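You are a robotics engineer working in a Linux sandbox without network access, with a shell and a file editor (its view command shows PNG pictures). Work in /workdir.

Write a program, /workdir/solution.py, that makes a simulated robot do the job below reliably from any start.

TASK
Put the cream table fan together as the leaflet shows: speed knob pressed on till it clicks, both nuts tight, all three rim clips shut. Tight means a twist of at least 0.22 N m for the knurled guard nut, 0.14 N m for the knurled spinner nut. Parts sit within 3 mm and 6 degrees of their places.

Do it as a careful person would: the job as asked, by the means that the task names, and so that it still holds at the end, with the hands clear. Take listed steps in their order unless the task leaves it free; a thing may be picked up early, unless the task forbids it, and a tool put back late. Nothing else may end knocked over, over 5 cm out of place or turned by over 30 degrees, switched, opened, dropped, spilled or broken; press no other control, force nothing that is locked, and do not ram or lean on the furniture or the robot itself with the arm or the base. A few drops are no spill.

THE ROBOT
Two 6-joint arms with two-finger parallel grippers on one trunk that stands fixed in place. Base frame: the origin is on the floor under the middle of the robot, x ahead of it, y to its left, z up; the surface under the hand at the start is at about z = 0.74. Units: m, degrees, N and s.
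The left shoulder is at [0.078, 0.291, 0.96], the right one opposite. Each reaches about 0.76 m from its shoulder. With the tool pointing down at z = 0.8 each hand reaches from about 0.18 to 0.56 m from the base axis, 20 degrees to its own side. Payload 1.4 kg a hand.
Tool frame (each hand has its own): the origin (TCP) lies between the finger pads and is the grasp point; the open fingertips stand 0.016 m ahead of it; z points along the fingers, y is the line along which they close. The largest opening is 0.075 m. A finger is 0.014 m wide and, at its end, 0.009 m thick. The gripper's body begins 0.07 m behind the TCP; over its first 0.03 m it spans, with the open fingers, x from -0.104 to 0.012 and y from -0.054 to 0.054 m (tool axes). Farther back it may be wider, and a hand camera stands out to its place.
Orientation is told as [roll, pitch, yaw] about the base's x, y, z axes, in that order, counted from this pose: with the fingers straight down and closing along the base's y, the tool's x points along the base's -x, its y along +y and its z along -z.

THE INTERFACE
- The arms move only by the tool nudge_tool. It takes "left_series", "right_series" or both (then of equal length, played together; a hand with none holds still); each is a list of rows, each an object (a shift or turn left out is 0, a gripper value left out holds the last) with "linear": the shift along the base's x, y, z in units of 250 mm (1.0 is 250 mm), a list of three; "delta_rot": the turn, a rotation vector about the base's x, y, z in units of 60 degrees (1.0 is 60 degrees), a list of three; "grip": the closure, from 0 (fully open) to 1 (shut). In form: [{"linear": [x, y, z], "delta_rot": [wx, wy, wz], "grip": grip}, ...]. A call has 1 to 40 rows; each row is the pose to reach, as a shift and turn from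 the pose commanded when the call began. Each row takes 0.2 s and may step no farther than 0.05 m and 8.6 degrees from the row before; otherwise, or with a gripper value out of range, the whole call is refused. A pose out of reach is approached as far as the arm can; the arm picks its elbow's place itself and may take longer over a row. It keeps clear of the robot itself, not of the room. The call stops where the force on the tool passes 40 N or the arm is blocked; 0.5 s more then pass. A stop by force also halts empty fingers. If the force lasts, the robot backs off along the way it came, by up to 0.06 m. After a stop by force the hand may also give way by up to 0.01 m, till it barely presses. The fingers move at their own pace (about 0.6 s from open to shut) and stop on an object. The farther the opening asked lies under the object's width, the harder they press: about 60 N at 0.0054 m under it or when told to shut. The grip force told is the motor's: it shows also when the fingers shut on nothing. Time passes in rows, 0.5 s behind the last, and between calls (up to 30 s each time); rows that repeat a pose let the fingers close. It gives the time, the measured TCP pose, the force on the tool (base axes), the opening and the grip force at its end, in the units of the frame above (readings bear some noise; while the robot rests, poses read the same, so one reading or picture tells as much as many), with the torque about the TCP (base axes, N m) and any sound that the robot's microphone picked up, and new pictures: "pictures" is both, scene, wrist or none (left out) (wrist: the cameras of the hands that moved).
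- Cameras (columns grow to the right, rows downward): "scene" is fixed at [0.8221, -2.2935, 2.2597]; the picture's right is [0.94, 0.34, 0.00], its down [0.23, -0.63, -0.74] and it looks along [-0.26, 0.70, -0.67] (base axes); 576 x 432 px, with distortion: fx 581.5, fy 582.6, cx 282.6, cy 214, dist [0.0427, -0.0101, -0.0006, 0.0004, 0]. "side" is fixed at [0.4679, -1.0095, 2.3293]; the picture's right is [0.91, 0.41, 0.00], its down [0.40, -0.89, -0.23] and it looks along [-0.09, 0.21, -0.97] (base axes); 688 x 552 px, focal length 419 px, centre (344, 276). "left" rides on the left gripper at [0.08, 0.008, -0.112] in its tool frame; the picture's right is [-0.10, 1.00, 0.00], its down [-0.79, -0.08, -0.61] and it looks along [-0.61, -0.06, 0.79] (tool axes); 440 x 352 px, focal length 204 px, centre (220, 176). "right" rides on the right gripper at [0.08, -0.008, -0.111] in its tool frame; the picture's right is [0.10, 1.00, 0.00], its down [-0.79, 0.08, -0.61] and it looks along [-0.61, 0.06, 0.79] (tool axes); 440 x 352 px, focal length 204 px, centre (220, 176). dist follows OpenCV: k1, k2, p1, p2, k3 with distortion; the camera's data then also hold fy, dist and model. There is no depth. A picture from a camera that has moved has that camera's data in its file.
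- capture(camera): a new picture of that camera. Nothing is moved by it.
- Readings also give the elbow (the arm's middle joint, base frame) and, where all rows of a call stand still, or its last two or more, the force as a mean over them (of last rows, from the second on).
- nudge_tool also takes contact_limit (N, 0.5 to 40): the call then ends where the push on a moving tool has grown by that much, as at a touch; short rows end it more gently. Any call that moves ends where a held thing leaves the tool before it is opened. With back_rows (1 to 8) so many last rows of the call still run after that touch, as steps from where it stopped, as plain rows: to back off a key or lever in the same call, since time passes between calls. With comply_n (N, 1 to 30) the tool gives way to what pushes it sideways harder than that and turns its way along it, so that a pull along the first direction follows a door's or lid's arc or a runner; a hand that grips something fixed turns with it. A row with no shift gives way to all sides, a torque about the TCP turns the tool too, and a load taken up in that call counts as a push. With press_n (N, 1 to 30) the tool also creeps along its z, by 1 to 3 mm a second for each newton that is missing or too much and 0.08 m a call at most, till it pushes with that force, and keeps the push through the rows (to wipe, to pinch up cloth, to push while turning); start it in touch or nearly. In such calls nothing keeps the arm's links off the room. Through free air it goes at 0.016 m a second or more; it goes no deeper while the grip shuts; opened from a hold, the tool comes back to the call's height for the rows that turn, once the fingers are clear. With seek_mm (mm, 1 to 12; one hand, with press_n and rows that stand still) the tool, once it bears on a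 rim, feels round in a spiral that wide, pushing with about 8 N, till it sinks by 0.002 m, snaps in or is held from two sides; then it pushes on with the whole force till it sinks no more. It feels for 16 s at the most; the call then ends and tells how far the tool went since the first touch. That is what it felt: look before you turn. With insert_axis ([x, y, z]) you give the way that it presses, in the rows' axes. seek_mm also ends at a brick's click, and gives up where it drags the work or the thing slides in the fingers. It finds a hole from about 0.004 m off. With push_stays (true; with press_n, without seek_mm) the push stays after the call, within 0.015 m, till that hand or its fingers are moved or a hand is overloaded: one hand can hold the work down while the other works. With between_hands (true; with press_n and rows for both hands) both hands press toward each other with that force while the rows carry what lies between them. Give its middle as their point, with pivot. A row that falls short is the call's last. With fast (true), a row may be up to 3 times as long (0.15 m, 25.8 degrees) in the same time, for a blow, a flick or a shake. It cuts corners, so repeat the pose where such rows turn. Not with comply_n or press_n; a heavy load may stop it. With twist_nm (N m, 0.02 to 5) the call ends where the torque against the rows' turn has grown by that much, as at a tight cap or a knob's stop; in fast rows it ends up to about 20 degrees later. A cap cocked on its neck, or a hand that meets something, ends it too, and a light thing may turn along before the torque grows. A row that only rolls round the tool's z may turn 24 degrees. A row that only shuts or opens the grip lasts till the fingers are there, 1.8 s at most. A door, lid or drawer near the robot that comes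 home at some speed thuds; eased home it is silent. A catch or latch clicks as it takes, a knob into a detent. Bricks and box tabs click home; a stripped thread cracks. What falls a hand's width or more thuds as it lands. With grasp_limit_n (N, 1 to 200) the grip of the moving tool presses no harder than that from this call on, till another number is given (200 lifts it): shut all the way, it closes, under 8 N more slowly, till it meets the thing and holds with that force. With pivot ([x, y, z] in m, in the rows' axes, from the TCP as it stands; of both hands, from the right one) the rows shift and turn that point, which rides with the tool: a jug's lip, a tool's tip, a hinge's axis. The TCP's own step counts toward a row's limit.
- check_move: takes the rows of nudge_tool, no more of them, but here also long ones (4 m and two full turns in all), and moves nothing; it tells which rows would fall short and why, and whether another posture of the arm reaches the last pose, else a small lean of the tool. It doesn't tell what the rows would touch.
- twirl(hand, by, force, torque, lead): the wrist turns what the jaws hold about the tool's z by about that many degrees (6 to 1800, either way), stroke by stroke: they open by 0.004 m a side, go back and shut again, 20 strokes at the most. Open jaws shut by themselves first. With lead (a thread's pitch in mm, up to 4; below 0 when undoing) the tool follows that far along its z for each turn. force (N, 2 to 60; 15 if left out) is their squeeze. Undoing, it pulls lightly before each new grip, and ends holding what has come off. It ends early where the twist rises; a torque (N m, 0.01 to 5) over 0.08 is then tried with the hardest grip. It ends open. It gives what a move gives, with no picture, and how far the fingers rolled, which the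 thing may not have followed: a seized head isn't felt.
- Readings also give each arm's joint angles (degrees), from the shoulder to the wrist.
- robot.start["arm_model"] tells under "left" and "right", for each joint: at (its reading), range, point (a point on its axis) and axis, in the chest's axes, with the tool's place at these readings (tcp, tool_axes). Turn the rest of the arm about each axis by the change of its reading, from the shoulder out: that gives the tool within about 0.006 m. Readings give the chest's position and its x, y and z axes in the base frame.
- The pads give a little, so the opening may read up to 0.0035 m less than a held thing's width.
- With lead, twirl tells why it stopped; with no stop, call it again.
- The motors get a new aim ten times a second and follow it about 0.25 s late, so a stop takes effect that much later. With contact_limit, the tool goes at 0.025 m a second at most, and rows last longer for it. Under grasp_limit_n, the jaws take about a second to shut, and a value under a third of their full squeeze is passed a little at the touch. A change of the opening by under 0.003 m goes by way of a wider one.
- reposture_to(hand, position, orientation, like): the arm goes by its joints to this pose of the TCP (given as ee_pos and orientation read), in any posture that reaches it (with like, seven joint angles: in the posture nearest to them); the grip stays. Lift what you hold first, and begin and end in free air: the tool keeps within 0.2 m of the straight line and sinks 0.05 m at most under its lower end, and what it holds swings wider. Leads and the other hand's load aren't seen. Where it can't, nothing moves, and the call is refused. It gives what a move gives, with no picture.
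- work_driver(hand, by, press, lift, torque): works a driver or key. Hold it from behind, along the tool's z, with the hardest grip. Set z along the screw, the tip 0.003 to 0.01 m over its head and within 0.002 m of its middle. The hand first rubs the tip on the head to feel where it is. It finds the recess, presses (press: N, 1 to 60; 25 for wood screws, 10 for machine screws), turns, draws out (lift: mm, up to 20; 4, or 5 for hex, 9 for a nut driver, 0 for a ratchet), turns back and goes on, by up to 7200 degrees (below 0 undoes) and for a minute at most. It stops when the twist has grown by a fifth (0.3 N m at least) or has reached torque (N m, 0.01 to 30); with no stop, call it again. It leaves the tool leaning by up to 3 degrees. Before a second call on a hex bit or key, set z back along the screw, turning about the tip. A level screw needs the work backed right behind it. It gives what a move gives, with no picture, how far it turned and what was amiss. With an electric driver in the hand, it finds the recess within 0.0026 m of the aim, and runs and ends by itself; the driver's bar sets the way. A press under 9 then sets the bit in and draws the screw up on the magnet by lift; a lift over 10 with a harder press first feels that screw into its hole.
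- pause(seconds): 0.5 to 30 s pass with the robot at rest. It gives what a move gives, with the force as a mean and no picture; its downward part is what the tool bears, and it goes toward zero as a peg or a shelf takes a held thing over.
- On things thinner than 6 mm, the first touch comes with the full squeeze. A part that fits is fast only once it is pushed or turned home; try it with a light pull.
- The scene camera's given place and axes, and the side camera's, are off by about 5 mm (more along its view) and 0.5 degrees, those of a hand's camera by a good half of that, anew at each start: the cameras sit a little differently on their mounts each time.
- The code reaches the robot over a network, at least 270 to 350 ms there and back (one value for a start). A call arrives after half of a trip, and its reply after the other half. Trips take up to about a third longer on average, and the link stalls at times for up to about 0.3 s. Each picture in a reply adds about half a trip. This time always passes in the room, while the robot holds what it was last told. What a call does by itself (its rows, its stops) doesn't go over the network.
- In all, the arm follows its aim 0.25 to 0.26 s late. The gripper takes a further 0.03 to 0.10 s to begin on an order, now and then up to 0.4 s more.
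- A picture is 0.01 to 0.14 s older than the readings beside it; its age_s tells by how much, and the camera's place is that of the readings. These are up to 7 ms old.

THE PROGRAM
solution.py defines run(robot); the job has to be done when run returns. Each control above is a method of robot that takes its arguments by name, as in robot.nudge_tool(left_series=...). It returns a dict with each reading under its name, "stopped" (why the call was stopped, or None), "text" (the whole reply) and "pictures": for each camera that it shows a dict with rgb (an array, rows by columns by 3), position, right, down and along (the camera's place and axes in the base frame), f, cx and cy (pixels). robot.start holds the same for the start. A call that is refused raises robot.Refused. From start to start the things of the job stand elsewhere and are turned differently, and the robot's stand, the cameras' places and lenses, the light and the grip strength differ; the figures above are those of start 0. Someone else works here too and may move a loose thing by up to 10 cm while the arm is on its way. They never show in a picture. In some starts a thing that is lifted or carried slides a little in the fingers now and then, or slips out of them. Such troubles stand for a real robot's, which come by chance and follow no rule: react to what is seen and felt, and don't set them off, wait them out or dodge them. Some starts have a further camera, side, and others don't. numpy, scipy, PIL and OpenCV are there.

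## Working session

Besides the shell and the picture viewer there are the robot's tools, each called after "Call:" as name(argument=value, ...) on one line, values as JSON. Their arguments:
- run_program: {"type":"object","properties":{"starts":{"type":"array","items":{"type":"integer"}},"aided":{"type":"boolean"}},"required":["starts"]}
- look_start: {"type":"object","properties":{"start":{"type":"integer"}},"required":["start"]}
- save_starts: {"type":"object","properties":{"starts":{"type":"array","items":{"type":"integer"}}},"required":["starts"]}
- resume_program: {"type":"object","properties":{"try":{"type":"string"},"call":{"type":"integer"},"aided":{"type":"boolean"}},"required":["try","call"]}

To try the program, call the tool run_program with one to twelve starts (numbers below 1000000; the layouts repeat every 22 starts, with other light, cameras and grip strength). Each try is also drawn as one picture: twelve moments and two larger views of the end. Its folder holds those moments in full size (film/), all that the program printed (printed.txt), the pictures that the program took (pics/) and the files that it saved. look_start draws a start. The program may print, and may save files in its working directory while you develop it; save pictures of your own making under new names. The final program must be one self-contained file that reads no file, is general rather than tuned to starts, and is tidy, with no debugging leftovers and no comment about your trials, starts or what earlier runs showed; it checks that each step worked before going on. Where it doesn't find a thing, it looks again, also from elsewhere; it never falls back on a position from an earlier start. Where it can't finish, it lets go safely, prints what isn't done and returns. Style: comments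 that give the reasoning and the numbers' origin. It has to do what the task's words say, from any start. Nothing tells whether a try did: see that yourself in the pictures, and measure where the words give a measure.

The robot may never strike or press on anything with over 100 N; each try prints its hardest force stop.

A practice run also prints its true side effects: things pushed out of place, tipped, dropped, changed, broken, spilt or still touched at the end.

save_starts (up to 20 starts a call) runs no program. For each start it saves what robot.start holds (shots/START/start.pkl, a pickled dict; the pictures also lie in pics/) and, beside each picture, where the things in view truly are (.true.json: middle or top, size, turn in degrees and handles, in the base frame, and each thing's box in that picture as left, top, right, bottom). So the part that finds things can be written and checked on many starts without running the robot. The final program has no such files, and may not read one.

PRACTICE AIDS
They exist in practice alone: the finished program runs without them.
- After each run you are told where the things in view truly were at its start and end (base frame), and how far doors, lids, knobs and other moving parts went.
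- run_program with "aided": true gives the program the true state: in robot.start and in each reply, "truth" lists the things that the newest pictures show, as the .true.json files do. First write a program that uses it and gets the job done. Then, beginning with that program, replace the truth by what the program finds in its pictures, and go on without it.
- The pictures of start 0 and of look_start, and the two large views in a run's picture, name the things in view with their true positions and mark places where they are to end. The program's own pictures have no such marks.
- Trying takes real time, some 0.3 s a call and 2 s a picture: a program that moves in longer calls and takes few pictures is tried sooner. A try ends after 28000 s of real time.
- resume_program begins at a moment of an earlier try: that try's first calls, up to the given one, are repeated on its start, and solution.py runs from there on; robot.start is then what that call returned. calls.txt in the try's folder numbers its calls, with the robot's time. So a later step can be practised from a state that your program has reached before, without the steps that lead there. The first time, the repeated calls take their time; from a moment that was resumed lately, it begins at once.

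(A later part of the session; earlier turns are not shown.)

Call:
run_program(starts=[351,352,355,356,360,361,362,364,365,369,370,372], aided=true)

```text
start 351: the program ran to its end; ended at 2289 s after 891 calls; force stops 0; side effects: none; picture: runs/050_start351/film.png
truly, at the start (base frame, m): cream table fan middle [0.506, -0.032, 0.841], turned 138.0 degrees; rear guard middle [0.583, -0.212, 0.757], turned -45.0 degrees; blue propeller middle [0.731, -0.108, 0.753], turned 43.0 degrees; front guard middle [0.304, 0.08, 0.768], turned -36.0 degrees; speed knob middle [0.423, 0.303, 0.749], turned 68.0 degrees; knurled guard nut middle [0.508, 0.162, 0.747], turned -115.0 degrees; knurled spinner nut middle [0.43, 0.214, 0.749], turned 138.0 degrees; red plug middle [0.175, 0.398, 0.746], turned -45.0 degrees; red plug middle [0.147, 0.427, 0.746], turned -45.0 degrees; yellow plug middle [0.203, 0.37, 0.746], turned -45.0 degrees; yellow plug middle [0.232, 0.342, 0.746], turned -45.0 degrees; red plug middle [0.26, 0.314, 0.746], turned -45.0 degrees; red plug middle [0.288, 0.285, 0.746], turned -45.0 degrees; yellow test lead middle [0.124, 0.263, 0.742]; red test lead middle [0.181, 0.207, 0.742]; back rim clip middle [0.365, 0.163, 0.748], turned to 110.0 degrees (shut 0.0, open 110.0)
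truly, at the end (base frame, m): cream table fan middle [0.506, -0.033, 0.841], turned 137.0 degrees; rear guard middle [0.486, -0.055, 0.907], turned -42.0 degrees; blue propeller middle [0.491, -0.053, 0.922], turned 65.0 degrees; front guard middle [0.485, -0.055, 0.949], turned -102.0 degrees; speed knob middle [0.552, 0.017, 0.773], turned -107.0 degrees; knurled guard nut middle [0.486, -0.055, 0.899], turned -120.0 degrees; knurled spinner nut middle [0.486, -0.055, 0.945], turned -153.0 degrees; right rim clip middle [0.421, -0.125, 0.919], turned to 0.0 degrees (shut 0.0, open 110.0); yellow plug middle [0.232, 0.342, 0.746], turned -45.0 degrees; red plug middle [0.26, 0.314, 0.746], turned -45.0 degrees; yellow plug middle [0.203, 0.37, 0.746], turned -45.0 degrees; red plug middle [0.288, 0.285, 0.746], turned -45.0 degrees; red plug middle [0.175, 0.398, 0.746], turned -45.0 degrees; red plug middle [0.147, 0.427, 0.746], turned -45.0 degrees; yellow test lead middle [0.124, 0.263, 0.742]; red test lead middle [0.181, 0.207, 0.742]
truly, parts that move: back rim clip turns from 0 (shut) to 110 (open) degrees: 110 at the start, 0.2 to 110 on the way, 0.2 at the end; left rim clip turns from 0 (shut) to 110 (open) degrees: 110 at the start, -0 to 110 on the way, 0 at the end; right rim clip turns from 0 (shut) to 110 (open) degrees: 110 at the start, -0 to 110 on the way, 0 at the end
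fit_guard_nut: the guard nut is not where it was
fit_propeller: the propeller is not where it was
fit_propeller: the right hand was stopped in row 22 (right hand): the arm was blocked (hand on something outside); the commanded pose is now the measured one
fit_propeller: the propeller is not where it was
The fan is put together.
calls 891 clock 2288.8 real 1771 cpu 115

start 352: the program ran to its end; ended at 1802 s after 684 calls; force stops 0; side effects: none; picture: runs/050_start352/film.png
truly, at the start (base frame, m): cream table fan middle [0.427, -0.075, 0.841], turned -42.0 degrees; rear guard middle [0.579, -0.272, 0.757], turned 65.0 degrees; blue propeller middle [0.656, -0.028, 0.753], turned -130.0 degrees; front guard middle [0.278, 0.076, 0.768], turned -47.0 degrees; speed knob middle [0.425, 0.197, 0.749], turned 43.0 degrees; knurled guard nut middle [0.489, 0.157, 0.747], turned 158.0 degrees; knurled spinner nut middle [0.571, 0.14, 0.749], turned -159.0 degrees; back rim clip middle [0.353, 0.147, 0.748], turned to 110.0 degrees (shut 0.0, open 110.0); right rim clip middle [0.302, -0.025, 0.748], turned to 110.0 degrees (shut 0.0, open 110.0); left rim clip middle [0.179, 0.105, 0.748], turned to 110.0 degrees (shut 0.0, open 110.0); red plug middle [0.288, 0.285, 0.746], turned -45.0 degrees; red test lead middle [0.181, 0.207, 0.742]; red plug middle [0.26, 0.314, 0.746], turned -45.0 degrees; yellow plug middle [0.232, 0.342, 0.746], turned -45.0 degrees; yellow test lead middle [0.124, 0.263, 0.742]; yellow plug middle [0.203, 0.37, 0.746], turned -45.0 degrees
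truly, at the end (base frame, m): cream table fan middle [0.428, -0.076, 0.841], turned -43.0 degrees; rear guard middle [0.448, -0.053, 0.907], turned 138.0 degrees; blue propeller middle [0.443, -0.052, 0.922], turned -155.0 degrees; front guard middle [0.447, -0.054, 0.949], turned -42.0 degrees; speed knob middle [0.381, -0.125, 0.773], turned 61.0 degrees; knurled guard nut middle [0.448, -0.054, 0.899], turned 86.0 degrees; knurled spinner nut middle [0.448, -0.054, 0.945], turned -164.0 degrees; red plug middle [0.26, 0.314, 0.746], turned -45.0 degrees; yellow plug middle [0.232, 0.342, 0.746], turned -45.0 degrees; yellow plug middle [0.203, 0.37, 0.746], turned -45.0 degrees; right rim clip middle [0.476, -0.144, 0.919], turned to 0.0 degrees (shut 0.0, open 110.0); red test lead middle [0.181, 0.207, 0.742]; back rim clip middle [0.509, 0.016, 0.919], turned to -0.0 degrees (shut 0.0, open 110.0)
truly, parts that move: back rim clip turns from 0 (shut) to 110 (open) degrees: 110 at the start, -0 to 110 on the way, -0 at the end; right rim clip turns from 0 (shut) to 110 (open) degrees: 110 at the start, -0 to 110 on the way, 0 at the end; left rim clip turns from 0 (shut) to 110 (open) degrees: 110 at the start, -0 to 110 on the way, 0 at the end
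The fan is put together.
calls 684 clock 1802.3 real 1505 cpu 98

start 355: the program ran to its end; ended at 2113 s after 854 calls; force stops 0; side effects: none; picture: runs/050_start355/film.png
truly, at the start (base frame, m): cream table fan middle [0.535, -0.164, 0.841], turned -45.0 degrees; rear guard middle [0.655, -0.289, 0.757], turned -47.0 degrees; blue propeller middle [0.722, -0.064, 0.753], turned -39.0 degrees; front guard middle [0.429, -0.015, 0.768], turned -48.0 degrees; speed knob middle [0.527, 0.216, 0.749], turned 91.0 degrees; knurled guard nut middle [0.627, 0.046, 0.747], turned 55.0 degrees; knurled spinner nut middle [0.448, 0.167, 0.749], turned -102.0 degrees; black plug middle [0.189, 0.384, 0.746], turned -45.0 degrees; black plug middle [0.161, 0.413, 0.746], turned -45.0 degrees; red plug middle [0.217, 0.356, 0.746], turned -45.0 degrees; red plug middle [0.246, 0.328, 0.746], turned -45.0 degrees; red plug middle [0.104, 0.469, 0.746], turned -45.0 degrees; yellow plug middle [0.274, 0.299, 0.746], turned -45.0 degrees; yellow plug middle [0.076, 0.497, 0.746], turned -45.0 degrees; yellow plug middle [0.302, 0.271, 0.746], turned -45.0 degrees; yellow plug middle [0.048, 0.526, 0.746], turned -45.0 degrees
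truly, at the end (base frame, m): cream table fan middle [0.536, -0.164, 0.841], turned -45.0 degrees; rear guard middle [0.557, -0.143, 0.907], turned -45.0 degrees; blue propeller middle [0.559, -0.147, 0.922], turned -25.0 degrees; front guard middle [0.557, -0.142, 0.949], turned -45.0 degrees; speed knob middle [0.487, -0.212, 0.773], turned -34.0 degrees; knurled guard nut middle [0.557, -0.143, 0.899], turned 113.0 degrees; knurled spinner nut middle [0.557, -0.143, 0.945], turned -42.0 degrees; yellow plug middle [0.302, 0.271, 0.746], turned -45.0 degrees; red plug middle [0.331, 0.243, 0.746], turned -45.0 degrees; red plug middle [0.359, 0.214, 0.746], turned -45.0 degrees; left rim clip middle [0.466, -0.119, 0.919], turned to 0.0 degrees (shut 0.0, open 110.0); red test lead middle [0.139, 0.249, 0.742]; yellow test lead middle [0.195, 0.193, 0.742]; red plug middle [0.104, 0.469, 0.746], turned -45.0 degrees; red test lead middle [0.252, 0.136, 0.742]; yellow plug middle [0.076, 0.497, 0.746], turned -45.0 degrees
truly, parts that move: left rim clip turns from 0 (shut) to 110 (open) degrees: 110 at the start, -0 to 110 on the way, 0 at the end; back rim clip turns from 0 (shut) to 110 (open) degrees: 110 at the start, -0 to 110 on the way, -0 at the end; right rim clip turns from 0 (shut) to 110 (open) degrees: 110 at the start, -0 to 110 on the way, 0 at the end
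The fan is put together.
calls 854 clock 2112.5 real 1681 cpu 111

start 356: the program ran to its end; ended at 1757 s after 687 calls; force stops 0; side effects: none; picture: runs/050_start356/film.png
truly, at the start (base frame, m): cream table fan middle [0.444, -0.09, 0.841], turned -54.0 degrees; rear guard middle [0.583, -0.212, 0.757], turned -45.0 degrees; blue propeller middle [0.685, -0.045, 0.753], turned 7.0 degrees; front guard middle [0.267, 0.091, 0.768], turned -52.0 degrees; speed knob middle [0.373, 0.001, 0.749], turned -25.0 degrees; knurled guard nut middle [0.573, 0.13, 0.747], turned 111.0 degrees; knurled spinner nut middle [0.343, 0.239, 0.749], turned -63.0 degrees; left rim clip middle [0.171, 0.13, 0.748], turned to 110.0 degrees (shut 0.0, open 110.0); right rim clip middle [0.281, -0.011, 0.748], turned to 110.0 degrees (shut 0.0, open 110.0); back rim clip middle [0.349, 0.154, 0.748], turned to 110.0 degrees (shut 0.0, open 110.0); red test lead middle [0.181, 0.207, 0.742]; red plug middle [0.288, 0.285, 0.746], turned -45.0 degrees; red plug middle [0.26, 0.314, 0.746], turned -45.0 degrees; yellow test lead middle [0.124, 0.263, 0.742]; yellow plug middle [0.232, 0.342, 0.746], turned -45.0 degrees; yellow plug middle [0.203, 0.37, 0.746], turned -45.0 degrees
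truly, at the end (base frame, m): cream table fan middle [0.444, -0.09, 0.841], turned -54.0 degrees; rear guard middle [0.468, -0.072, 0.907], turned -53.0 degrees; blue propeller middle [0.469, -0.077, 0.922], turned -42.0 degrees; front guard middle [0.468, -0.071, 0.949], turned -173.0 degrees; speed knob middle [0.388, -0.13, 0.773], turned 33.0 degrees; knurled guard nut middle [0.468, -0.073, 0.899], turned 54.0 degrees; knurled spinner nut middle [0.468, -0.073, 0.945], turned -56.0 degrees; back rim clip middle [0.479, -0.165, 0.919], turned to -0.0 degrees (shut 0.0, open 110.0); yellow test lead middle [0.124, 0.263, 0.742]; red test lead middle [0.181, 0.207, 0.742]
truly, parts that move: left rim clip turns from 0 (shut) to 110 (open) degrees: 110 at the start, -0 to 110 on the way, 0 at the end; right rim clip turns from 0 (shut) to 110 (open) degrees: 110 at the start, -0 to 110 on the way, 0 at the end; back rim clip turns from 0 (shut) to 110 (open) degrees: 110 at the start, -0 to 110 on the way, -0 at the end
The fan is put together.
calls 687 clock 1757.2 real 1481 cpu 88

start 360: the program ran to its end; ended at 916 s after 404 calls; force stops 0; side effects: none; picture: runs/050_start360/film.png
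truly, at the start (base frame, m): cream table fan middle [0.454, -0.101, 0.841], turned -45.0 degrees; rear guard middle [0.576, -0.224, 0.757], turned -49.0 degrees; blue propeller middle [0.715, -0.079, 0.753], turned -146.0 degrees; front guard middle [0.306, 0.073, 0.768], turned -43.0 degrees; speed knob middle [0.563, 0.124, 0.749], turned 90.0 degrees; knurled guard nut middle [0.544, 0.032, 0.747], turned 151.0 degrees; knurled spinner nut middle [0.341, 0.264, 0.749], turned 7.0 degrees; back rim clip middle [0.377, 0.148, 0.748], turned to 110.0 degrees (shut 0.0, open 110.0); left rim clip middle [0.206, 0.097, 0.748], turned to 110.0 degrees (shut 0.0, open 110.0); red test lead middle [0.181, 0.207, 0.742]; red plug middle [0.288, 0.285, 0.746], turned -45.0 degrees; red plug middle [0.26, 0.314, 0.746], turned -45.0 degrees; right rim clip middle [0.336, -0.026, 0.748], turned to 110.0 degrees (shut 0.0, open 110.0); yellow plug middle [0.232, 0.342, 0.746], turned -45.0 degrees; yellow test lead middle [0.124, 0.263, 0.742]
truly, at the end (base frame, m): cream table fan middle [0.466, -0.084, 0.841], turned -66.0 degrees; rear guard middle [0.493, -0.072, 0.907], turned 114.0 degrees; blue propeller middle [0.715, -0.079, 0.753], turned -146.0 degrees; front guard middle [0.306, 0.073, 0.768], turned -43.0 degrees; speed knob middle [0.404, -0.118, 0.773], turned 97.0 degrees; knurled guard nut middle [0.487, 0.085, 0.747], turned -146.0 degrees; knurled spinner nut middle [0.341, 0.264, 0.749], turned 7.0 degrees; red plug middle [0.288, 0.285, 0.746], turned -45.0 degrees; yellow test lead middle [0.124, 0.263, 0.742]; red test lead middle [0.181, 0.207, 0.742]; back rim clip middle [0.377, 0.148, 0.748], turned to 110.0 degrees (shut 0.0, open 110.0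)
truly, parts that move: back rim clip turns from 0 (shut) to 110 (open) degrees: 110 at the start, 110 to 110 on the way, 110 at the end; left rim clip turns from 0 (shut) to 110 (open) degrees: 110 at the start, 110 to 110 on the way, 110 at the end; right rim clip turns from 0 (shut) to 110 (open) degrees: 110 at the start, 110 to 110 on the way, 110 at the end
fit_guard_nut: the fan is not where it was
fit_guard_nut: the fan is not to be seen
ended early: lost
calls 404 clock 884.9 real 782 cpu 150

start 361: the program ran to its end; ended at 1851 s after 721 calls; force stops 0; side effects: none; picture: runs/050_start361/film.png
truly, at the start (base frame, m): cream table fan middle [0.472, -0.109, 0.841], turned -48.0 degrees; rear guard middle [0.616, -0.252, 0.757], turned -46.0 degrees; blue propeller middle [0.736, -0.099, 0.753], turned 19.0 degrees; front guard middle [0.354, 0.04, 0.768], turned -37.0 degrees; speed knob middle [0.641, 0.082, 0.749], turned -30.0 degrees; knurled guard nut middle [0.471, 0.143, 0.747], turned -168.0 degrees; knurled spinner nut middle [0.509, 0.221, 0.749], turned -82.0 degrees; red test lead middle [0.217, 0.171, 0.742]; red plug middle [0.323, 0.25, 0.746], turned -45.0 degrees; left rim clip middle [0.252, 0.054, 0.748], turned to 110.0 degrees (shut 0.0, open 110.0); red plug middle [0.295, 0.278, 0.746], turned -45.0 degrees; back rim clip middle [0.417, 0.122, 0.748], turned to 110.0 degrees (shut 0.0, open 110.0); yellow plug middle [0.267, 0.306, 0.746], turned -45.0 degrees; yellow test lead middle [0.16, 0.228, 0.742]; yellow plug middle [0.239, 0.335, 0.746], turned -45.0 degrees; right rim clip middle [0.394, -0.055, 0.748], turned to 110.0 degrees (shut 0.0, open 110.0)
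truly, at the end (base frame, m): cream table fan middle [0.471, -0.109, 0.841], turned -49.0 degrees; rear guard middle [0.494, -0.089, 0.907], turned -48.0 degrees; blue propeller middle [0.493, -0.095, 0.922], turned -55.0 degrees; front guard middle [0.493, -0.09, 0.949], turned -49.0 degrees; speed knob middle [0.42, -0.154, 0.773], turned -49.0 degrees; knurled guard nut middle [0.494, -0.09, 0.899], turned -167.0 degrees; knurled spinner nut middle [0.494, -0.09, 0.945], turned -152.0 degrees; red plug middle [0.182, 0.391, 0.746], turned -45.0 degrees; right rim clip middle [0.511, -0.183, 0.919], turned to 0.0 degrees (shut 0.0, open 110.0); yellow test lead middle [0.16, 0.228, 0.742]; red test lead middle [0.217, 0.171, 0.742]
truly, parts that move: left rim clip turns from 0 (shut) to 110 (open) degrees: 110 at the start, -0 to 110 on the way, 0 at the end; back rim clip turns from 0 (shut) to 110 (open) degrees: 110 at the start, -0 to 110 on the way, 0 at the end; right rim clip turns from 0 (shut) to 110 (open) degrees: 110 at the start, -0 to 110 on the way, 0 at the end
The fan is put together.
calls 721 clock 1851.0 real 1460 cpu 85

start 362: the program ran to its end; ended at 1847 s after 735 calls; force stops 0; side effects: none; picture: runs/050_start362/film.png
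truly, at the start (base frame, m): cream table fan middle [0.504, -0.042, 0.841], turned 140.0 degrees; rear guard middle [0.64, -0.206, 0.757], turned 116.0 degrees; blue propeller middle [0.726, 0.003, 0.753], turned -46.0 degrees; front guard middle [0.317, 0.109, 0.768], turned -40.0 degrees; speed knob middle [0.399, 0.263, 0.749], turned 145.0 degrees; knurled guard nut middle [0.592, 0.076, 0.747], turned -34.0 degrees; knurled spinner nut middle [0.482, 0.169, 0.749], turned 146.0 degrees; left rim clip middle [0.215, 0.128, 0.748], turned to 110.0 degrees (shut 0.0, open 110.0); back rim clip middle [0.384, 0.188, 0.748], turned to 110.0 degrees (shut 0.0, open 110.0); red test lead middle [0.217, 0.242, 0.742]; right rim clip middle [0.352, 0.012, 0.748], turned to 110.0 degrees (shut 0.0, open 110.0); red plug middle [0.324, 0.321, 0.746], turned -45.0 degrees; red plug middle [0.295, 0.349, 0.746], turned -45.0 degrees; yellow test lead middle [0.16, 0.299, 0.742]; yellow plug middle [0.267, 0.377, 0.746], turned -45.0 degrees; yellow plug middle [0.239, 0.405, 0.746], turned -45.0 degrees
truly, at the end (base frame, m): cream table fan middle [0.504, -0.042, 0.841], turned 140.0 degrees; rear guard middle [0.485, -0.065, 0.907], turned 141.0 degrees; blue propeller middle [0.483, -0.07, 0.922], turned -76.0 degrees; front guard middle [0.484, -0.065, 0.949], turned -99.0 degrees; speed knob middle [0.548, 0.01, 0.773], turned 25.0 degrees; knurled guard nut middle [0.485, -0.065, 0.899], turned 37.0 degrees; knurled spinner nut middle [0.485, -0.065, 0.945], turned -158.0 degrees; yellow plug middle [0.267, 0.377, 0.746], turned -45.0 degrees; red plug middle [0.295, 0.349, 0.746], turned -45.0 degrees; yellow plug middle [0.239, 0.405, 0.746], turned -45.0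 degrees; right rim clip middle [0.425, -0.138, 0.919], turned to 0.0 degrees (shut 0.0, open 110.0); red plug middle [0.324, 0.321, 0.746], turned -45.0 degrees; red plug middle [0.21, 0.434, 0.746], turned -45.0 degrees; red plug middle [0.182, 0.462, 0.746], turned -45.0 degrees; yellow test lead middle [0.16, 0.299, 0.742]; red test lead middle [0.217, 0.242, 0.742]
truly, parts that move: left rim clip turns from 0 (shut) to 110 (open) degrees: 110 at the start, -0 to 110 on the way, 0 at the end; back rim clip turns from 0 (shut) to 110 (open) degrees: 110 at the start, -0 to 110 on the way, -0 at the end; right rim clip turns from 0 (shut) to 110 (open) degrees: 110 at the start, -0 to 110 on the way, 0 at the end
The fan is put together.
calls 735 clock 1847.3 real 1556 cpu 88

start 364: the program ran to its end; ended at 1928 s after 774 calls; force stops 0; side effects: none; picture: runs/050_start364/film.png
truly, at the start (base frame, m): cream table fan middle [0.484, -0.05, 0.841], turned -52.0 degrees; rear guard middle [0.614, -0.194, 0.757], turned -44.0 degrees; blue propeller middle [0.727, -0.016, 0.753], turned 5.0 degrees; front guard middle [0.338, 0.09, 0.768], turned -44.0 degrees; speed knob middle [0.572, 0.171, 0.749], turned -152.0 degrees; knurled guard nut middle [0.486, 0.205, 0.747], turned 147.0 degrees; knurled spinner nut middle [0.435, 0.302, 0.749], turned 76.0 degrees; red plug middle [0.323, 0.321, 0.746], turned -45.0 degrees; back rim clip middle [0.409, 0.165, 0.748], turned to 110.0 degrees (shut 0.0, open 110.0); red test lead middle [0.217, 0.242, 0.742]; red plug middle [0.295, 0.349, 0.746], turned -45.0 degrees; left rim clip middle [0.238, 0.114, 0.748], turned to 110.0 degrees (shut 0.0, open 110.0); yellow plug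 middle [0.267, 0.377, 0.746], turned -45.0 degrees; yellow test lead middle [0.16, 0.299, 0.742]; yellow plug middle [0.239, 0.406, 0.746], turned -45.0 degrees; right rim clip middle [0.367, -0.009, 0.748], turned to 110.0 degrees (shut 0.0, open 110.0)
truly, at the end (base frame, m): cream table fan middle [0.484, -0.05, 0.841], turned -52.0 degrees; rear guard middle [0.507, -0.031, 0.907], turned -51.0 degrees; blue propeller middle [0.511, -0.035, 0.922], turned -2.0 degrees; front guard middle [0.506, -0.032, 0.949], turned -53.0 degrees; speed knob middle [0.43, -0.092, 0.773], turned -143.0 degrees; knurled guard nut middle [0.507, -0.032, 0.899], turned 126.0 degrees; knurled spinner nut middle [0.507, -0.032, 0.945], turned 109.0 degrees; yellow plug middle [0.267, 0.377, 0.746], turned -45.0 degrees; yellow plug middle [0.239, 0.406, 0.746], turned -45.0 degrees; red plug middle [0.295, 0.349, 0.746], turned -45.0 degrees; red plug middle [0.21, 0.434, 0.746], turned -45.0 degrees; red plug middle [0.323, 0.321, 0.746], turned -45.0 degrees; yellow test lead middle [0.16, 0.299, 0.742]; red test lead middle [0.217, 0.242, 0.742]; red test lead middle [0.104, 0.355, 0.742]; right rim clip middle [0.519, -0.125, 0.919], turned to 0.0 degrees (shut 0.0, open 110.0)
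truly, parts that move: back rim clip turns from 0 (shut) to 110 (open) degrees: 110 at the start, -0 to 110 on the way, -0 at the end; left rim clip turns from 0 (shut) to 110 (open) degrees: 110 at the start, -0 to 110 on the way, 0 at the end; right rim clip turns from 0 (shut) to 110 (open) degrees: 110 at the start, -0 to 110 on the way, 0 at the end
The fan is put together.
calls 774 clock 1927.4 real 1541 cpu 93

start 365: the program ran to its end; ended at 1965 s after 777 calls; force stops 0; side effects: none; picture: runs/050_start365/film.png
truly, at the start (base frame, m): cream table fan middle [0.513, -0.152, 0.841], turned -34.0 degrees; rear guard middle [0.648, -0.304, 0.757], turned -47.0 degrees; blue propeller middle [0.698, -0.062, 0.753], turned 138.0 degrees; front guard middle [0.41, 0.076, 0.768], turned -44.0 degrees; speed knob middle [0.496, 0.239, 0.749], turned -139.0 degrees; knurled guard nut middle [0.607, 0.013, 0.747], turned -55.0 degrees; knurled spinner nut middle [0.579, 0.125, 0.749], turned -149.0 degrees; black plug middle [0.189, 0.384, 0.746], turned -45.0 degrees; red plug middle [0.217, 0.356, 0.746], turned -45.0 degrees; black plug middle [0.161, 0.413, 0.746], turned -45.0 degrees; red plug middle [0.246, 0.328, 0.746], turned -45.0 degrees; yellow plug middle [0.274, 0.299, 0.746], turned -45.0 degrees; yellow plug middle [0.302, 0.271, 0.746], turned -45.0 degrees; red plug middle [0.331, 0.243, 0.746], turned -45.0 degrees; red test lead middle [0.139, 0.249, 0.742]; red plug middle [0.359, 0.214, 0.746], turned -45.0 degrees
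truly, at the end (base frame, m): cream table fan middle [0.512, -0.151, 0.841], turned -34.0 degrees; rear guard middle [0.529, -0.127, 0.907], turned -34.0 degrees; blue propeller middle [0.531, -0.122, 0.922], turned 114.0 degrees; front guard middle [0.528, -0.128, 0.949], turned -33.0 degrees; speed knob middle [0.474, -0.208, 0.773], turned 142.0 degrees; knurled guard nut middle [0.529, -0.127, 0.899], turned -30.0 degrees; knurled spinner nut middle [0.529, -0.127, 0.945], turned -112.0 degrees; red plug middle [0.246, 0.328, 0.746], turned -45.0 degrees; red plug middle [0.217, 0.356, 0.746], turned -45.0 degrees; yellow plug middle [0.274, 0.299, 0.746], turned -45.0 degrees; left rim clip middle [0.434, -0.123, 0.919], turned to 0.0 degrees (shut 0.0, open 110.0); yellow plug middle [0.302, 0.271, 0.746], turned -45.0 degrees; red plug middle [0.331, 0.243, 0.746], turned -45.0 degrees; red plug middle [0.359, 0.214, 0.746], turned -45.0 degrees; red test lead middle [0.139, 0.249, 0.742]; yellow test lead middle [0.195, 0.193, 0.742]
truly, parts that move: left rim clip turns from 0 (shut) to 110 (open) degrees: 110 at the start, -0 to 110 on the way, 0 at the end; back rim clip turns from 0 (shut) to 110 (open) degrees: 110 at the start, -0 to 110 on the way, -0 at the end; right rim clip turns from 0 (shut) to 110 (open) degrees: 110 at the start, -0 to 110 on the way, 0 at the end
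fit_knob: the speed knob is not where it was
fit_propeller: the right hand was stopped in row 5 (right hand): the held thing left the tool; the commanded pose is now the measured one
The fan is put together.
calls 777 clock 1965.3 real 1609 cpu 115

start 369: the program ran to its end; ended at 2132 s after 832 calls; force stops 0; side effects: none; picture: runs/050_start369/film.png
truly, at the start (base frame, m): cream table fan middle [0.523, -0.164, 0.841], turned -47.0 degrees; rear guard middle [0.674, -0.29, 0.757], turned -44.0 degrees; blue propeller middle [0.673, -0.026, 0.753], turned -47.0 degrees; front guard middle [0.403, 0.017, 0.768], turned -36.0 degrees; speed knob middle [0.431, 0.192, 0.749], turned -147.0 degrees; knurled guard nut middle [0.51, 0.181, 0.747], turned 150.0 degrees; knurled spinner nut middle [0.593, 0.075, 0.749], turned 173.0 degrees; black plug middle [0.189, 0.384, 0.746], turned -45.0 degrees; red plug middle [0.217, 0.356, 0.746], turned -45.0 degrees; black plug middle [0.161, 0.413, 0.746], turned -45.0 degrees; red plug middle [0.246, 0.328, 0.746], turned -45.0 degrees; yellow plug middle [0.274, 0.299, 0.746], turned -45.0 degrees; yellow plug middle [0.302, 0.271, 0.746], turned -45.0 degrees; red plug middle [0.331, 0.243, 0.746], turned -45.0 degrees; red test lead middle [0.139, 0.249, 0.742]; red plug middle [0.359, 0.214, 0.746], turned -45.0 degrees
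truly, at the end (base frame, m): cream table fan middle [0.524, -0.163, 0.841], turned -47.0 degrees; rear guard middle [0.546, -0.142, 0.907], turned -46.0 degrees; blue propeller middle [0.543, -0.147, 0.922], turned -76.0 degrees; front guard middle [0.545, -0.143, 0.949], turned -48.0 degrees; speed knob middle [0.474, -0.209, 0.773], turned -154.0 degrees; knurled guard nut middle [0.546, -0.142, 0.899], turned -171.0 degrees; knurled spinner nut middle [0.546, -0.142, 0.945], turned -85.0 degrees; red plug middle [0.331, 0.243, 0.746], turned -45.0 degrees; left rim clip middle [0.455, -0.113, 0.919], turned to 0.0 degrees (shut 0.0, open 110.0); red plug middle [0.359, 0.214, 0.746], turned -45.0 degrees; red test lead middle [0.139, 0.249, 0.742]; yellow test lead middle [0.195, 0.193, 0.742]; red test lead middle [0.252, 0.136, 0.742]; yellow test lead middle [-0.031, 0.419, 0.742]
truly, parts that move: left rim clip turns from 0 (shut) to 110 (open) degrees: 110 at the start, -0 to 110 on the way, 0 at the end; back rim clip turns from 0 (shut) to 110 (open) degrees: 110 at the start, -0 to 110 on the way, -0 at the end; right rim clip turns from 0 (shut) to 110 (open) degrees: 110 at the start, -0 to 110 on the way, 0 at the end
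fit_propeller: the spinner nut is not where it was
fit_propeller: the fingers do not get round the propeller
The fan is put together.
calls 832 clock 2132.0 real 1743 cpu 117

start 370: the program ran to its end; ended at 1872 s after 712 calls; force stops 0; side effects: none; picture: runs/050_start370/film.png
truly, at the start (base frame, m): cream table fan middle [0.514, -0.169, 0.841], turned -41.0 degrees; rear guard middle [0.653, -0.283, 0.757], turned -45.0 degrees; blue propeller middle [0.762, -0.122, 0.753], turned 5.0 degrees; front guard middle [0.379, -0.024, 0.768], turned -39.0 degrees; speed knob middle [0.612, 0.017, 0.749], turned 176.0 degrees; knurled guard nut middle [0.534, 0.145, 0.747], turned 175.0 degrees; knurled spinner nut middle [0.532, 0.036, 0.749], turned 40.0 degrees; red test lead middle [0.252, 0.136, 0.742]; left rim clip middle [0.276, -0.007, 0.748], turned to 110.0 degrees (shut 0.0, open 110.0); right rim clip middle [0.416, -0.12, 0.748], turned to 110.0 degrees (shut 0.0, open 110.0); yellow test lead middle [0.195, 0.193, 0.742]; red plug middle [0.359, 0.214, 0.746], turned -45.0 degrees; red plug middle [0.331, 0.243, 0.746], turned -45.0 degrees; back rim clip middle [0.444, 0.057, 0.748], turned to 110.0 degrees (shut 0.0, open 110.0); yellow plug middle [0.302, 0.271, 0.746], turned -45.0 degrees; red test lead middle [0.139, 0.249, 0.742]
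truly, at the end (base frame, m): cream table fan middle [0.513, -0.167, 0.841], turned -42.0 degrees; rear guard middle [0.533, -0.145, 0.907], turned -41.0 degrees; blue propeller middle [0.536, -0.149, 0.922], turned -11.0 degrees; front guard middle [0.532, -0.145, 0.949], turned -41.0 degrees; speed knob middle [0.467, -0.217, 0.773], turned -135.0 degrees; knurled guard nut middle [0.533, -0.145, 0.899], turned -166.0 degrees; knurled spinner nut middle [0.533, -0.145, 0.945], turned 165.0 degrees; red plug middle [0.246, 0.328, 0.746], turned -45.0 degrees; red plug middle [0.217, 0.356, 0.746], turned -45.0 degrees; yellow plug middle [0.274, 0.299, 0.746], turned -45.0 degrees; yellow plug middle [0.302, 0.271, 0.746], turned -45.0 degrees; red plug middle [0.331, 0.243, 0.746], turned -45.0 degrees; left rim clip middle [0.44, -0.127, 0.919], turned to 0.1 degrees (shut 0.0, open 110.0); red plug middle [0.359, 0.214, 0.746], turned -45.0 degrees; red test lead middle [0.139, 0.249, 0.742]; yellow test lead middle [0.195, 0.193, 0.742]
truly, parts that move: left rim clip turns from 0 (shut) to 110 (open) degrees: 110 at the start, 0.1 to 110 on the way, 0.1 at the end; right rim clip turns from 0 (shut) to 110 (open) degrees: 110 at the start, -0 to 110 on the way, 0 at the end; back rim clip turns from 0 (shut) to 110 (open) degrees: 110 at the start, -0 to 110 on the way, -0 at the end
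The fan is put together.
calls 712 clock 1872.1 real 1578 cpu 87

start 372: the program ran to its end; ended at 1899 s after 747 calls; force stops 0; side effects: none; picture: runs/050_start372/film.png
truly, at the start (base frame, m): cream table fan middle [0.484, -0.139, 0.841], turned -39.0 degrees; rear guard middle [0.61, -0.28, 0.757], turned -139.0 degrees; blue propeller middle [0.727, -0.087, 0.753], turned 5.0 degrees; front guard middle [0.376, 0.093, 0.768], turned -45.0 degrees; speed knob middle [0.492, 0.198, 0.749], turned -55.0 degrees; knurled guard nut middle [0.64, 0.049, 0.747], turned -178.0 degrees; knurled spinner nut middle [0.532, 0.018, 0.749], turned -76.0 degrees; red plug middle [0.182, 0.391, 0.746], turned -45.0 degrees; red plug middle [0.21, 0.363, 0.746], turned -45.0 degrees; black plug middle [0.154, 0.42, 0.746], turned -45.0 degrees; yellow plug middle [0.239, 0.335, 0.746], turned -45.0 degrees; yellow plug middle [0.267, 0.306, 0.746], turned -45.0 degrees; red plug middle [0.295, 0.278, 0.746], turned -45.0 degrees; right rim clip middle [0.403, -0.007, 0.748], turned to 110.0 degrees (shut 0.0, open 110.0); red plug middle [0.324, 0.25, 0.746], turned -45.0 degrees; red test lead middle [0.104, 0.284, 0.742]
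truly, at the end (base frame, m): cream table fan middle [0.484, -0.137, 0.841], turned -41.0 degrees; rear guard middle [0.503, -0.114, 0.907], turned -41.0 degrees; blue propeller middle [0.503, -0.119, 0.922], turned -49.0 degrees; front guard middle [0.502, -0.115, 0.949], turned -40.0 degrees; speed knob middle [0.439, -0.189, 0.773], turned -38.0 degrees; knurled guard nut middle [0.503, -0.114, 0.899], turned 150.0 degrees; knurled spinner nut middle [0.503, -0.114, 0.945], turned 37.0 degrees; yellow plug middle [0.239, 0.335, 0.746], turned -45.0 degrees; red plug middle [0.21, 0.363, 0.746], turned -45.0 degrees; yellow plug middle [0.267, 0.306, 0.746], turned -45.0 degrees; red plug middle [0.182, 0.391, 0.746], turned -45.0 degrees; red plug middle [0.295, 0.278, 0.746], turned -45.0 degrees; black plug middle [0.154, 0.42, 0.746], turned -45.0 degrees; red plug middle [0.324, 0.25, 0.746], turned -45.0 degrees; yellow test lead middle [0.16, 0.228, 0.742]; red test lead middle [0.104, 0.284, 0.742]
truly, parts that move: right rim clip turns from 0 (shut) to 110 (open) degrees: 110 at the start, -0 to 110 on the way, 0 at the end; left rim clip turns from 0 (shut) to 110 (open) degrees: 110 at the start, -0 to 110 on the way, 0 at the end; back rim clip turns from 0 (shut) to 110 (open) degrees: 110 at the start, -0 to 110 on the way, -0 at the end
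The fan is put together.
calls 747 clock 1898.7 real 1511 cpu 94
```

```bash
cd /workdir; grep -n "XX\|!!" runs/050_start360/trace.txt | head; n=$(grep -n "fit_guard_nut()" runs/050_start360/trace.txt | head -1 | cut -d: -f1); sed -n "$((n-12)),$((n+95))p" runs/050_start360/trace.txt | cut -c1-210
```

```text
137: 112   250     !! right None | heard: snap F [-1.5, -1.2, 4.9] T [0.01, 0.04, 0.01]
264: 197   428     !! right None | heard: pop F [-0.5, -1.0, -0.7] T [0.03, -0.02, 0.03]
288: 212   458         XX track_fan the fan is not where it was
289: 212   458       XX align the fan is not where it was
290: 212   458     XX bring the fan is not where it was
291: 212   458   XX start_nut the fan is not where it was
292: 212   458 XX fit_guard_nut the fan is not where it was
387: 316   676 XX find_again the fan is not to be seen
472: 403   885 XX find_again the fan is not to be seen
 160   351     lower(right,([0.    0.    0.149],.),0.0135)
 162   355     = -> 0.000689  
 163   357     lean_on(right) -> {} p[ 403.  -117.2  925.9] F[-0.4, -0.7, 0.8] 
 164   358     grip(right,0.03) -> {} w29.9 F0.1 
 167   360       fit head 2 s0.72 [-0.6 -0.3 -0.1] [ 0.  -0.   0.2]
 167   360       fit head 1 s0.86 [-0.3  0.   0.1] [ 0. -0.  0.]
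 167   360       fit head 1 s0.78 [ 1.5 -0.3 -0.1] [ 0.3  0.  -0. ]
 167   360       fit head 2 s0.82 [0. 0. 0.] [ 0. -0.  0.]
 167   360     track_fan((v,v)) -> None [486.2 -82.2 739.9] y-46.0 t0.0 err[-1.6  0.4 -0.1] y-0.5 tt0 
 167   360       fit rear guard 2 s0.83 [ 0.4  0.5 -0.6] [ 0.4 -0.1  0.2]
 167   360     refit(rear guard,(v,v),(0.001,0.001,0.002,2,2,3),(6,4,3,2,1.5)) -> True [486.3 -82.1 889.4] y134.2 t0.3 err[-1.3 -0.4 -0.6] y-0.3 tt0 | on fan [  0.    0.1 149.4] true [ -0.7   0.4 150. ] y0 
 167   360     seated(rear guard,[0.    0.    0.149],(v,v),0) -> True  
 167   360 fit_guard_nut()
 167   360   stroke_ease(guard nut,[0.    0.    0.151]) -> (100,{})  
 167   360   fetch(guard nut,{},None)
 167   360     pick(guard nut,Plan(1.55 right row5 way33 turn140))
 168   366       go(left,([0.28 0.38 1.04],.)) -> True off[ 2.  -0.9  0.8] lag[-1.7  0.1 -0.7] 
 169   368       grip(right,0.0682,30) -> {} w68.1 F0.0 
 171   375       go(right,([0.497 0.078 0.8  ],.)) -> True off[-1.6  2.4  1.4] lag[ 0.  -0.6 -1.5] 
 173   376         fit guard nut 1 s0.76 [-0.6  2.3  0. ] [-0.  0.  0.]
 173   376       refit(guard nut,(v),(0.004,0.004,0.001,0,0,3),(8,6,4,3,2,1.5)) -> True [498.5  82.8 740. ] y70.1 t0.0 err[1.5 1.7 0. ] tt0 
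 173   376       confirm(guard nut,(v)) -> None [498.5  82.8 740. ] y70.1 t0.0 err[1.5 1.7 0. ] tt0 
 176   380         fit guard nut 1 s0.81 [-0.2 -0.4 -0.5] [-0.  0.  0.]
 176   380       refit(guard nut,(v),(0.002,0.002,0.001,0,0,3),(8,6,4,3,2,1.5)) -> True [498.3  82.5 739.5] y70.1 t0.0 err[ 1.3  1.3 -0.5] tt0 
 176   380       confirm(guard nut,(v),0.002) -> None [498.3  82.5 739.5] y70.1 t0.0 err[ 1.3  1.3 -0.5] tt0 
 178   387       settle(right,[0.496 0.08  0.76 ],.) -> 0.002182  
 179   389       grip(right,0) -> {} w43.7 F57.0 
 182   392         fit guard nut 1 s0.86 [ 2.1  0.2 -0.7] [ 0.4 -0.7  0. ]
 182   392       track_load(right,(v)) -> None [497.9  80.5 770.8] y70.0 t0.2 err[ 1.9  2.3 -0.2] tt1 
 182   392   = -> Plan(1.55 right row5 way33 turn140)  
 182   392   start_nut(right,([0.    0.    0.151],.),0.163,100,0.0638)
 182   392     bring(right,([0.    0.    0.151],.),0.0638,0.0163)
 185   400       go(right,([ 0.484 -0.085  0.978],.)) -> True off[-1.4  2.2 -3.2] lag[ 1.4 -2.1  3.1] 
 186   404       go(left,([ 0.35  -0.007  1.007],.)) -> True off[0.1 0.7 2.3] lag[ 1.   0.4 -2.3] 
 186   404       watch(left,[ 0.486 -0.082  0.907],f) -> True  
 189   405         fit head 2 s0.74 [ 1.7  0.6 -0.2] [ 0.  -0.   0.2]
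 189   405         fit head 1 s0.82 [0.  0.  0.1] [ 0. -0.  0.]
 189   405         fit head 1 s0.83 [-0.8 -0.5 -0.2] [ 0.3 -0.1  0. ]
 189   405         fit head 2 s0.83 [0. 0. 0.] [-0. -0.  0.]
 189   405       track_fan((v,v)) -> None [487.9 -81.6 740. ] y-45.7 t0.0 err[ 0.1  1.  -0. ] y-0.2 tt0 
 189   405         fit guard nut 2 s0.90 [ 0.9  0.  -0.1] [-0.6 -0.1  0. ]
 189   405       track_load(right,(v,v)) -> None [484.5 -82.6 951.1] y94.1 t2.0 err[-0.1  0.2 -0.9] tt2 | on fan [ -1.7  -3.1 211.2] true [ -2.1  -2.4 212. ] y-70 
 190   410       settle(right,[ 0.486 -0.083  0.977],.) -> 0.001148  
 191   413       align(right,([0.    0.    0.151],.),0.0163,True)
 193   413           fit head 2 s0.73 [-0.  -0.6 -0.4] [ 0.  -0.  -0.2]
 193   413           fit head 1 s0.69 [ 0.1  0.1 -0. ] [ 0. -0. -0.]
 193   413           fit head 1 s0.85 [-0.6 -0.  -0. ] [ 0.4 -0.1  0. ]
 193   413           fit head 2 s0.76 [0. 0. 0.] [-0.  0. -0.]
 193   413         track_fan((v,v)) -> None [488.  -82.1 739.6] y-46.0 t0.0 err[ 0.1  0.5 -0.4] y-0.5 tt0 
 193   413           fit guard nut 2 s0.85 [ 1.1 -0.3  0.3] [-0.4 -0.  -0. ]
 193   413         track_load(right,(v,v)) -> None [488.  -82.4 908.1] y94.2 t0.2 err[-0.6 -0.6 -0.9] tt1 | on fan [  0.2  -0.2 168.5] true [ -0.    1.1 169. ] y-69 
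 193   413     = -> True  
 196   422     go(left,([0.28 0.38 1.04],.)) -> True off[ 0.1 -1.6 -2.9] lag[-0.   1.5  2.8] 
 197   428     !! right None | heard: pop F [-0.5, -1.0, -0.7] T [0.03, -0.02, 0.03]
 197   428     swing(right,100) -> {} T[0.03, -0.02, 0.03] az-36 
 197   428     lift_off(right,[0.    0.    0.151],0.0638)
 201   438     = -> True  
 201   438     bring(right,([0.    0.    0.151],.),0.0638,0.0163)
 204   445       go(right,([ 0.486 -0.084  0.977],.)) -> True off[ 0.   0.5 -3.1] lag[-0.  -0.5  3. ] 
 205   449       go(left,([ 0.352 -0.007  1.006],.)) -> True off[-0.7  2.7 -0.2] lag[ 1.7 -1.8  0.2] 
 205   449       watch(left,[ 0.488 -0.082  0.907],f) -> True  
 208   450         fit head 2 s0.30 [0.3 0.3 1.3] [0.  0.  0.1]
 208   450         fit head 2 s0.29 [0.9 1.3 3. ] [0.  0.  1.2]
 208   450         fit head 1 s0.21 [ 0.1  0.4 -0.2] [-0.  0.  0.]
 208   450         fit head 1 s0.43 [1.  1.4 0.6] [ 0.1  0.  -0. ]
 208   450         fit head 2 s0.32 [-0.  0. -0.] [-0. -0.  0.]
 208   450       track_fan((v,v)) -> None [488.4 -81.5 741. ] y-45.9 t0.0 err[-17.7  -6.8   1. ] y20.6 tt0 
 208   450         fit guard nut 2 s0.67 [-0.3 -1.6  2.2] [-1.4  0.2  0. ]
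 208   450         fit guard nut 2 s0.74 [ 1.1  0.8 -0.1] [-1.3  1.3  0. ]
 208   450       track_load(right,(v,v)) -> None [486.4 -83.1 952.9] y93.8 t1.4 err[-2.2 -2.3  0.9] tt3 | on fan [ -0.2  -2.6 211.9] true [ -1.4 -18.4 212. ] y-56 
 209   455       settle(right,[ 0.488 -0.082  0.976],.) -> 0.0007238  
 210   458       align(right,([0.    0.    0.151],.),0.0163,True)
 212   458           fit head 2 s0.31 [ 0.8 -0.3  0.5] [0.  0.  0.1]
 212   458           fit head 2 s0.28 [ 1.  -0.   3.7] [ 0.  -0.  -1.1]
 212   458           fit head 1 s0.26 [ 0.1  0.  -0.2] [-0. -0. -0.]
 212   458           fit head 1 s0.36 [0.8 0.4 0.4] [0.3 0.1 0. ]
 212   458           fit head 2 s0.31 [-0.  0.  0.] [-0. -0.  0.]
 212   458         XX track_fan the fan is not where it was
 212   458       XX align the fan is not where it was
 212   458     XX bring the fan is not where it was
 212   458   XX start_nut the fan is not where it was
 212   458 XX fit_guard_nut the fan is not where it was
 213   458 TRUTH fan fresh [0.466, -0.084, 0.841] z [0.74, 0.943] yaw -66.0 tilt 0 from fan [  0. -30. 101.]
 213   458 TRUTH guard nut fresh [0.482, -0.075, 0.926] z [0.918, 0.933] yaw -122.0 tilt 0 from fan [ -1.7 -11.7 186. ]
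 213   458 clear_hands()
 214   464   go(left,([0.28 0.38 1.04],.)) -> True off[ 0.2 -1.1 -1.7] lag[0.1 0.3 1.6] 
 214   464   lift_off(right,[0.001 0.004 0.176],0.04918)
 217   471   = -> True  
 217   471   put_back(right)
 220   478     go(right,([0.498 0.082 0.8  ],.)) -> True off[-3.   0.8  1. ] lag[ 1.4  1.  -1.1] 
 220   478     set_down(right,([0.498 0.082 0.74 ],.))
 223   483       go(right,([0.498 0.082 0.8  ],.)) -> True off[-2.   1.2  0.4] lag[ 0.6  0.4 -0.5] 
 226   489       lean_on(right) -> {} p[498.5  83.  761.4] F[0.0, 0.3, 0.5] 
 227   490       grip(right,0.0682) -> {} w68.4 F0.0 
 230   500   go(right,([ 0.28 -0.38  1.04],.)) -> True off[2.6 0.6 1.3] lag[-2.3  0.3 -1.2] 
 230   500 find_again(fan)
 232   508   go(left,([ 0.35  -0.103  0.861],.)) -> True off[-4.  -1.8 -3.1] lag[2.5 0.7 2.9] 
 232   508   watch(left,[ 0.488 -0.081  0.741],f,(0.25,0.31),(fan)) -> True  
 235   517   go(left,([0.496 0.058 0.862],.)) -> True off[-2.4 -1.5  2.4] lag[ 1.4 -0.2 -2.4] 
 235   517   watch(left,[ 0.488 -0.081  0.741],f,(0.25,0.31),(fan)) -> True  
 237   522   go(left,([0.28 0.38 1.04],.)) -> True off[ 1.6  0.  -0. ] lag[-1.6 -0.1  0.1] 
 239   528   go(right,([ 0.487 -0.207  0.883],.)) -> True off[ 1.  -1.   2.9] lag[-1.1  1.  -2.8] 
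 239   528   watch(right,[ 0.488 -0.081  0.741],f,(0.25,0.31),(fan)) -> True  
 243   538   go(right,([ 0.386 -0.009  0.883],.)) -> True off[-2.8  2.1  1. ] lag[ 1.7 -0.8 -1. ] 
 243   538   watch(right,[ 0.488 -0.081  0.741],f,(0.25,0.31),(fan)) -> True  
 246   544   go(right,([ 0.28 -0.38  1.04],.)) -> True off[ 1.   2.2 -0.4] lag[-0.7 -1.2  0.4] 
 246   544     fit fan 4 s0.39 [0.9 1.2 0.5] [-0.   0.   5.7]
 246   544     fit fan 4 s0.39 [-2.9 -0.8 -0.3] [-0. -0.  5.]
```

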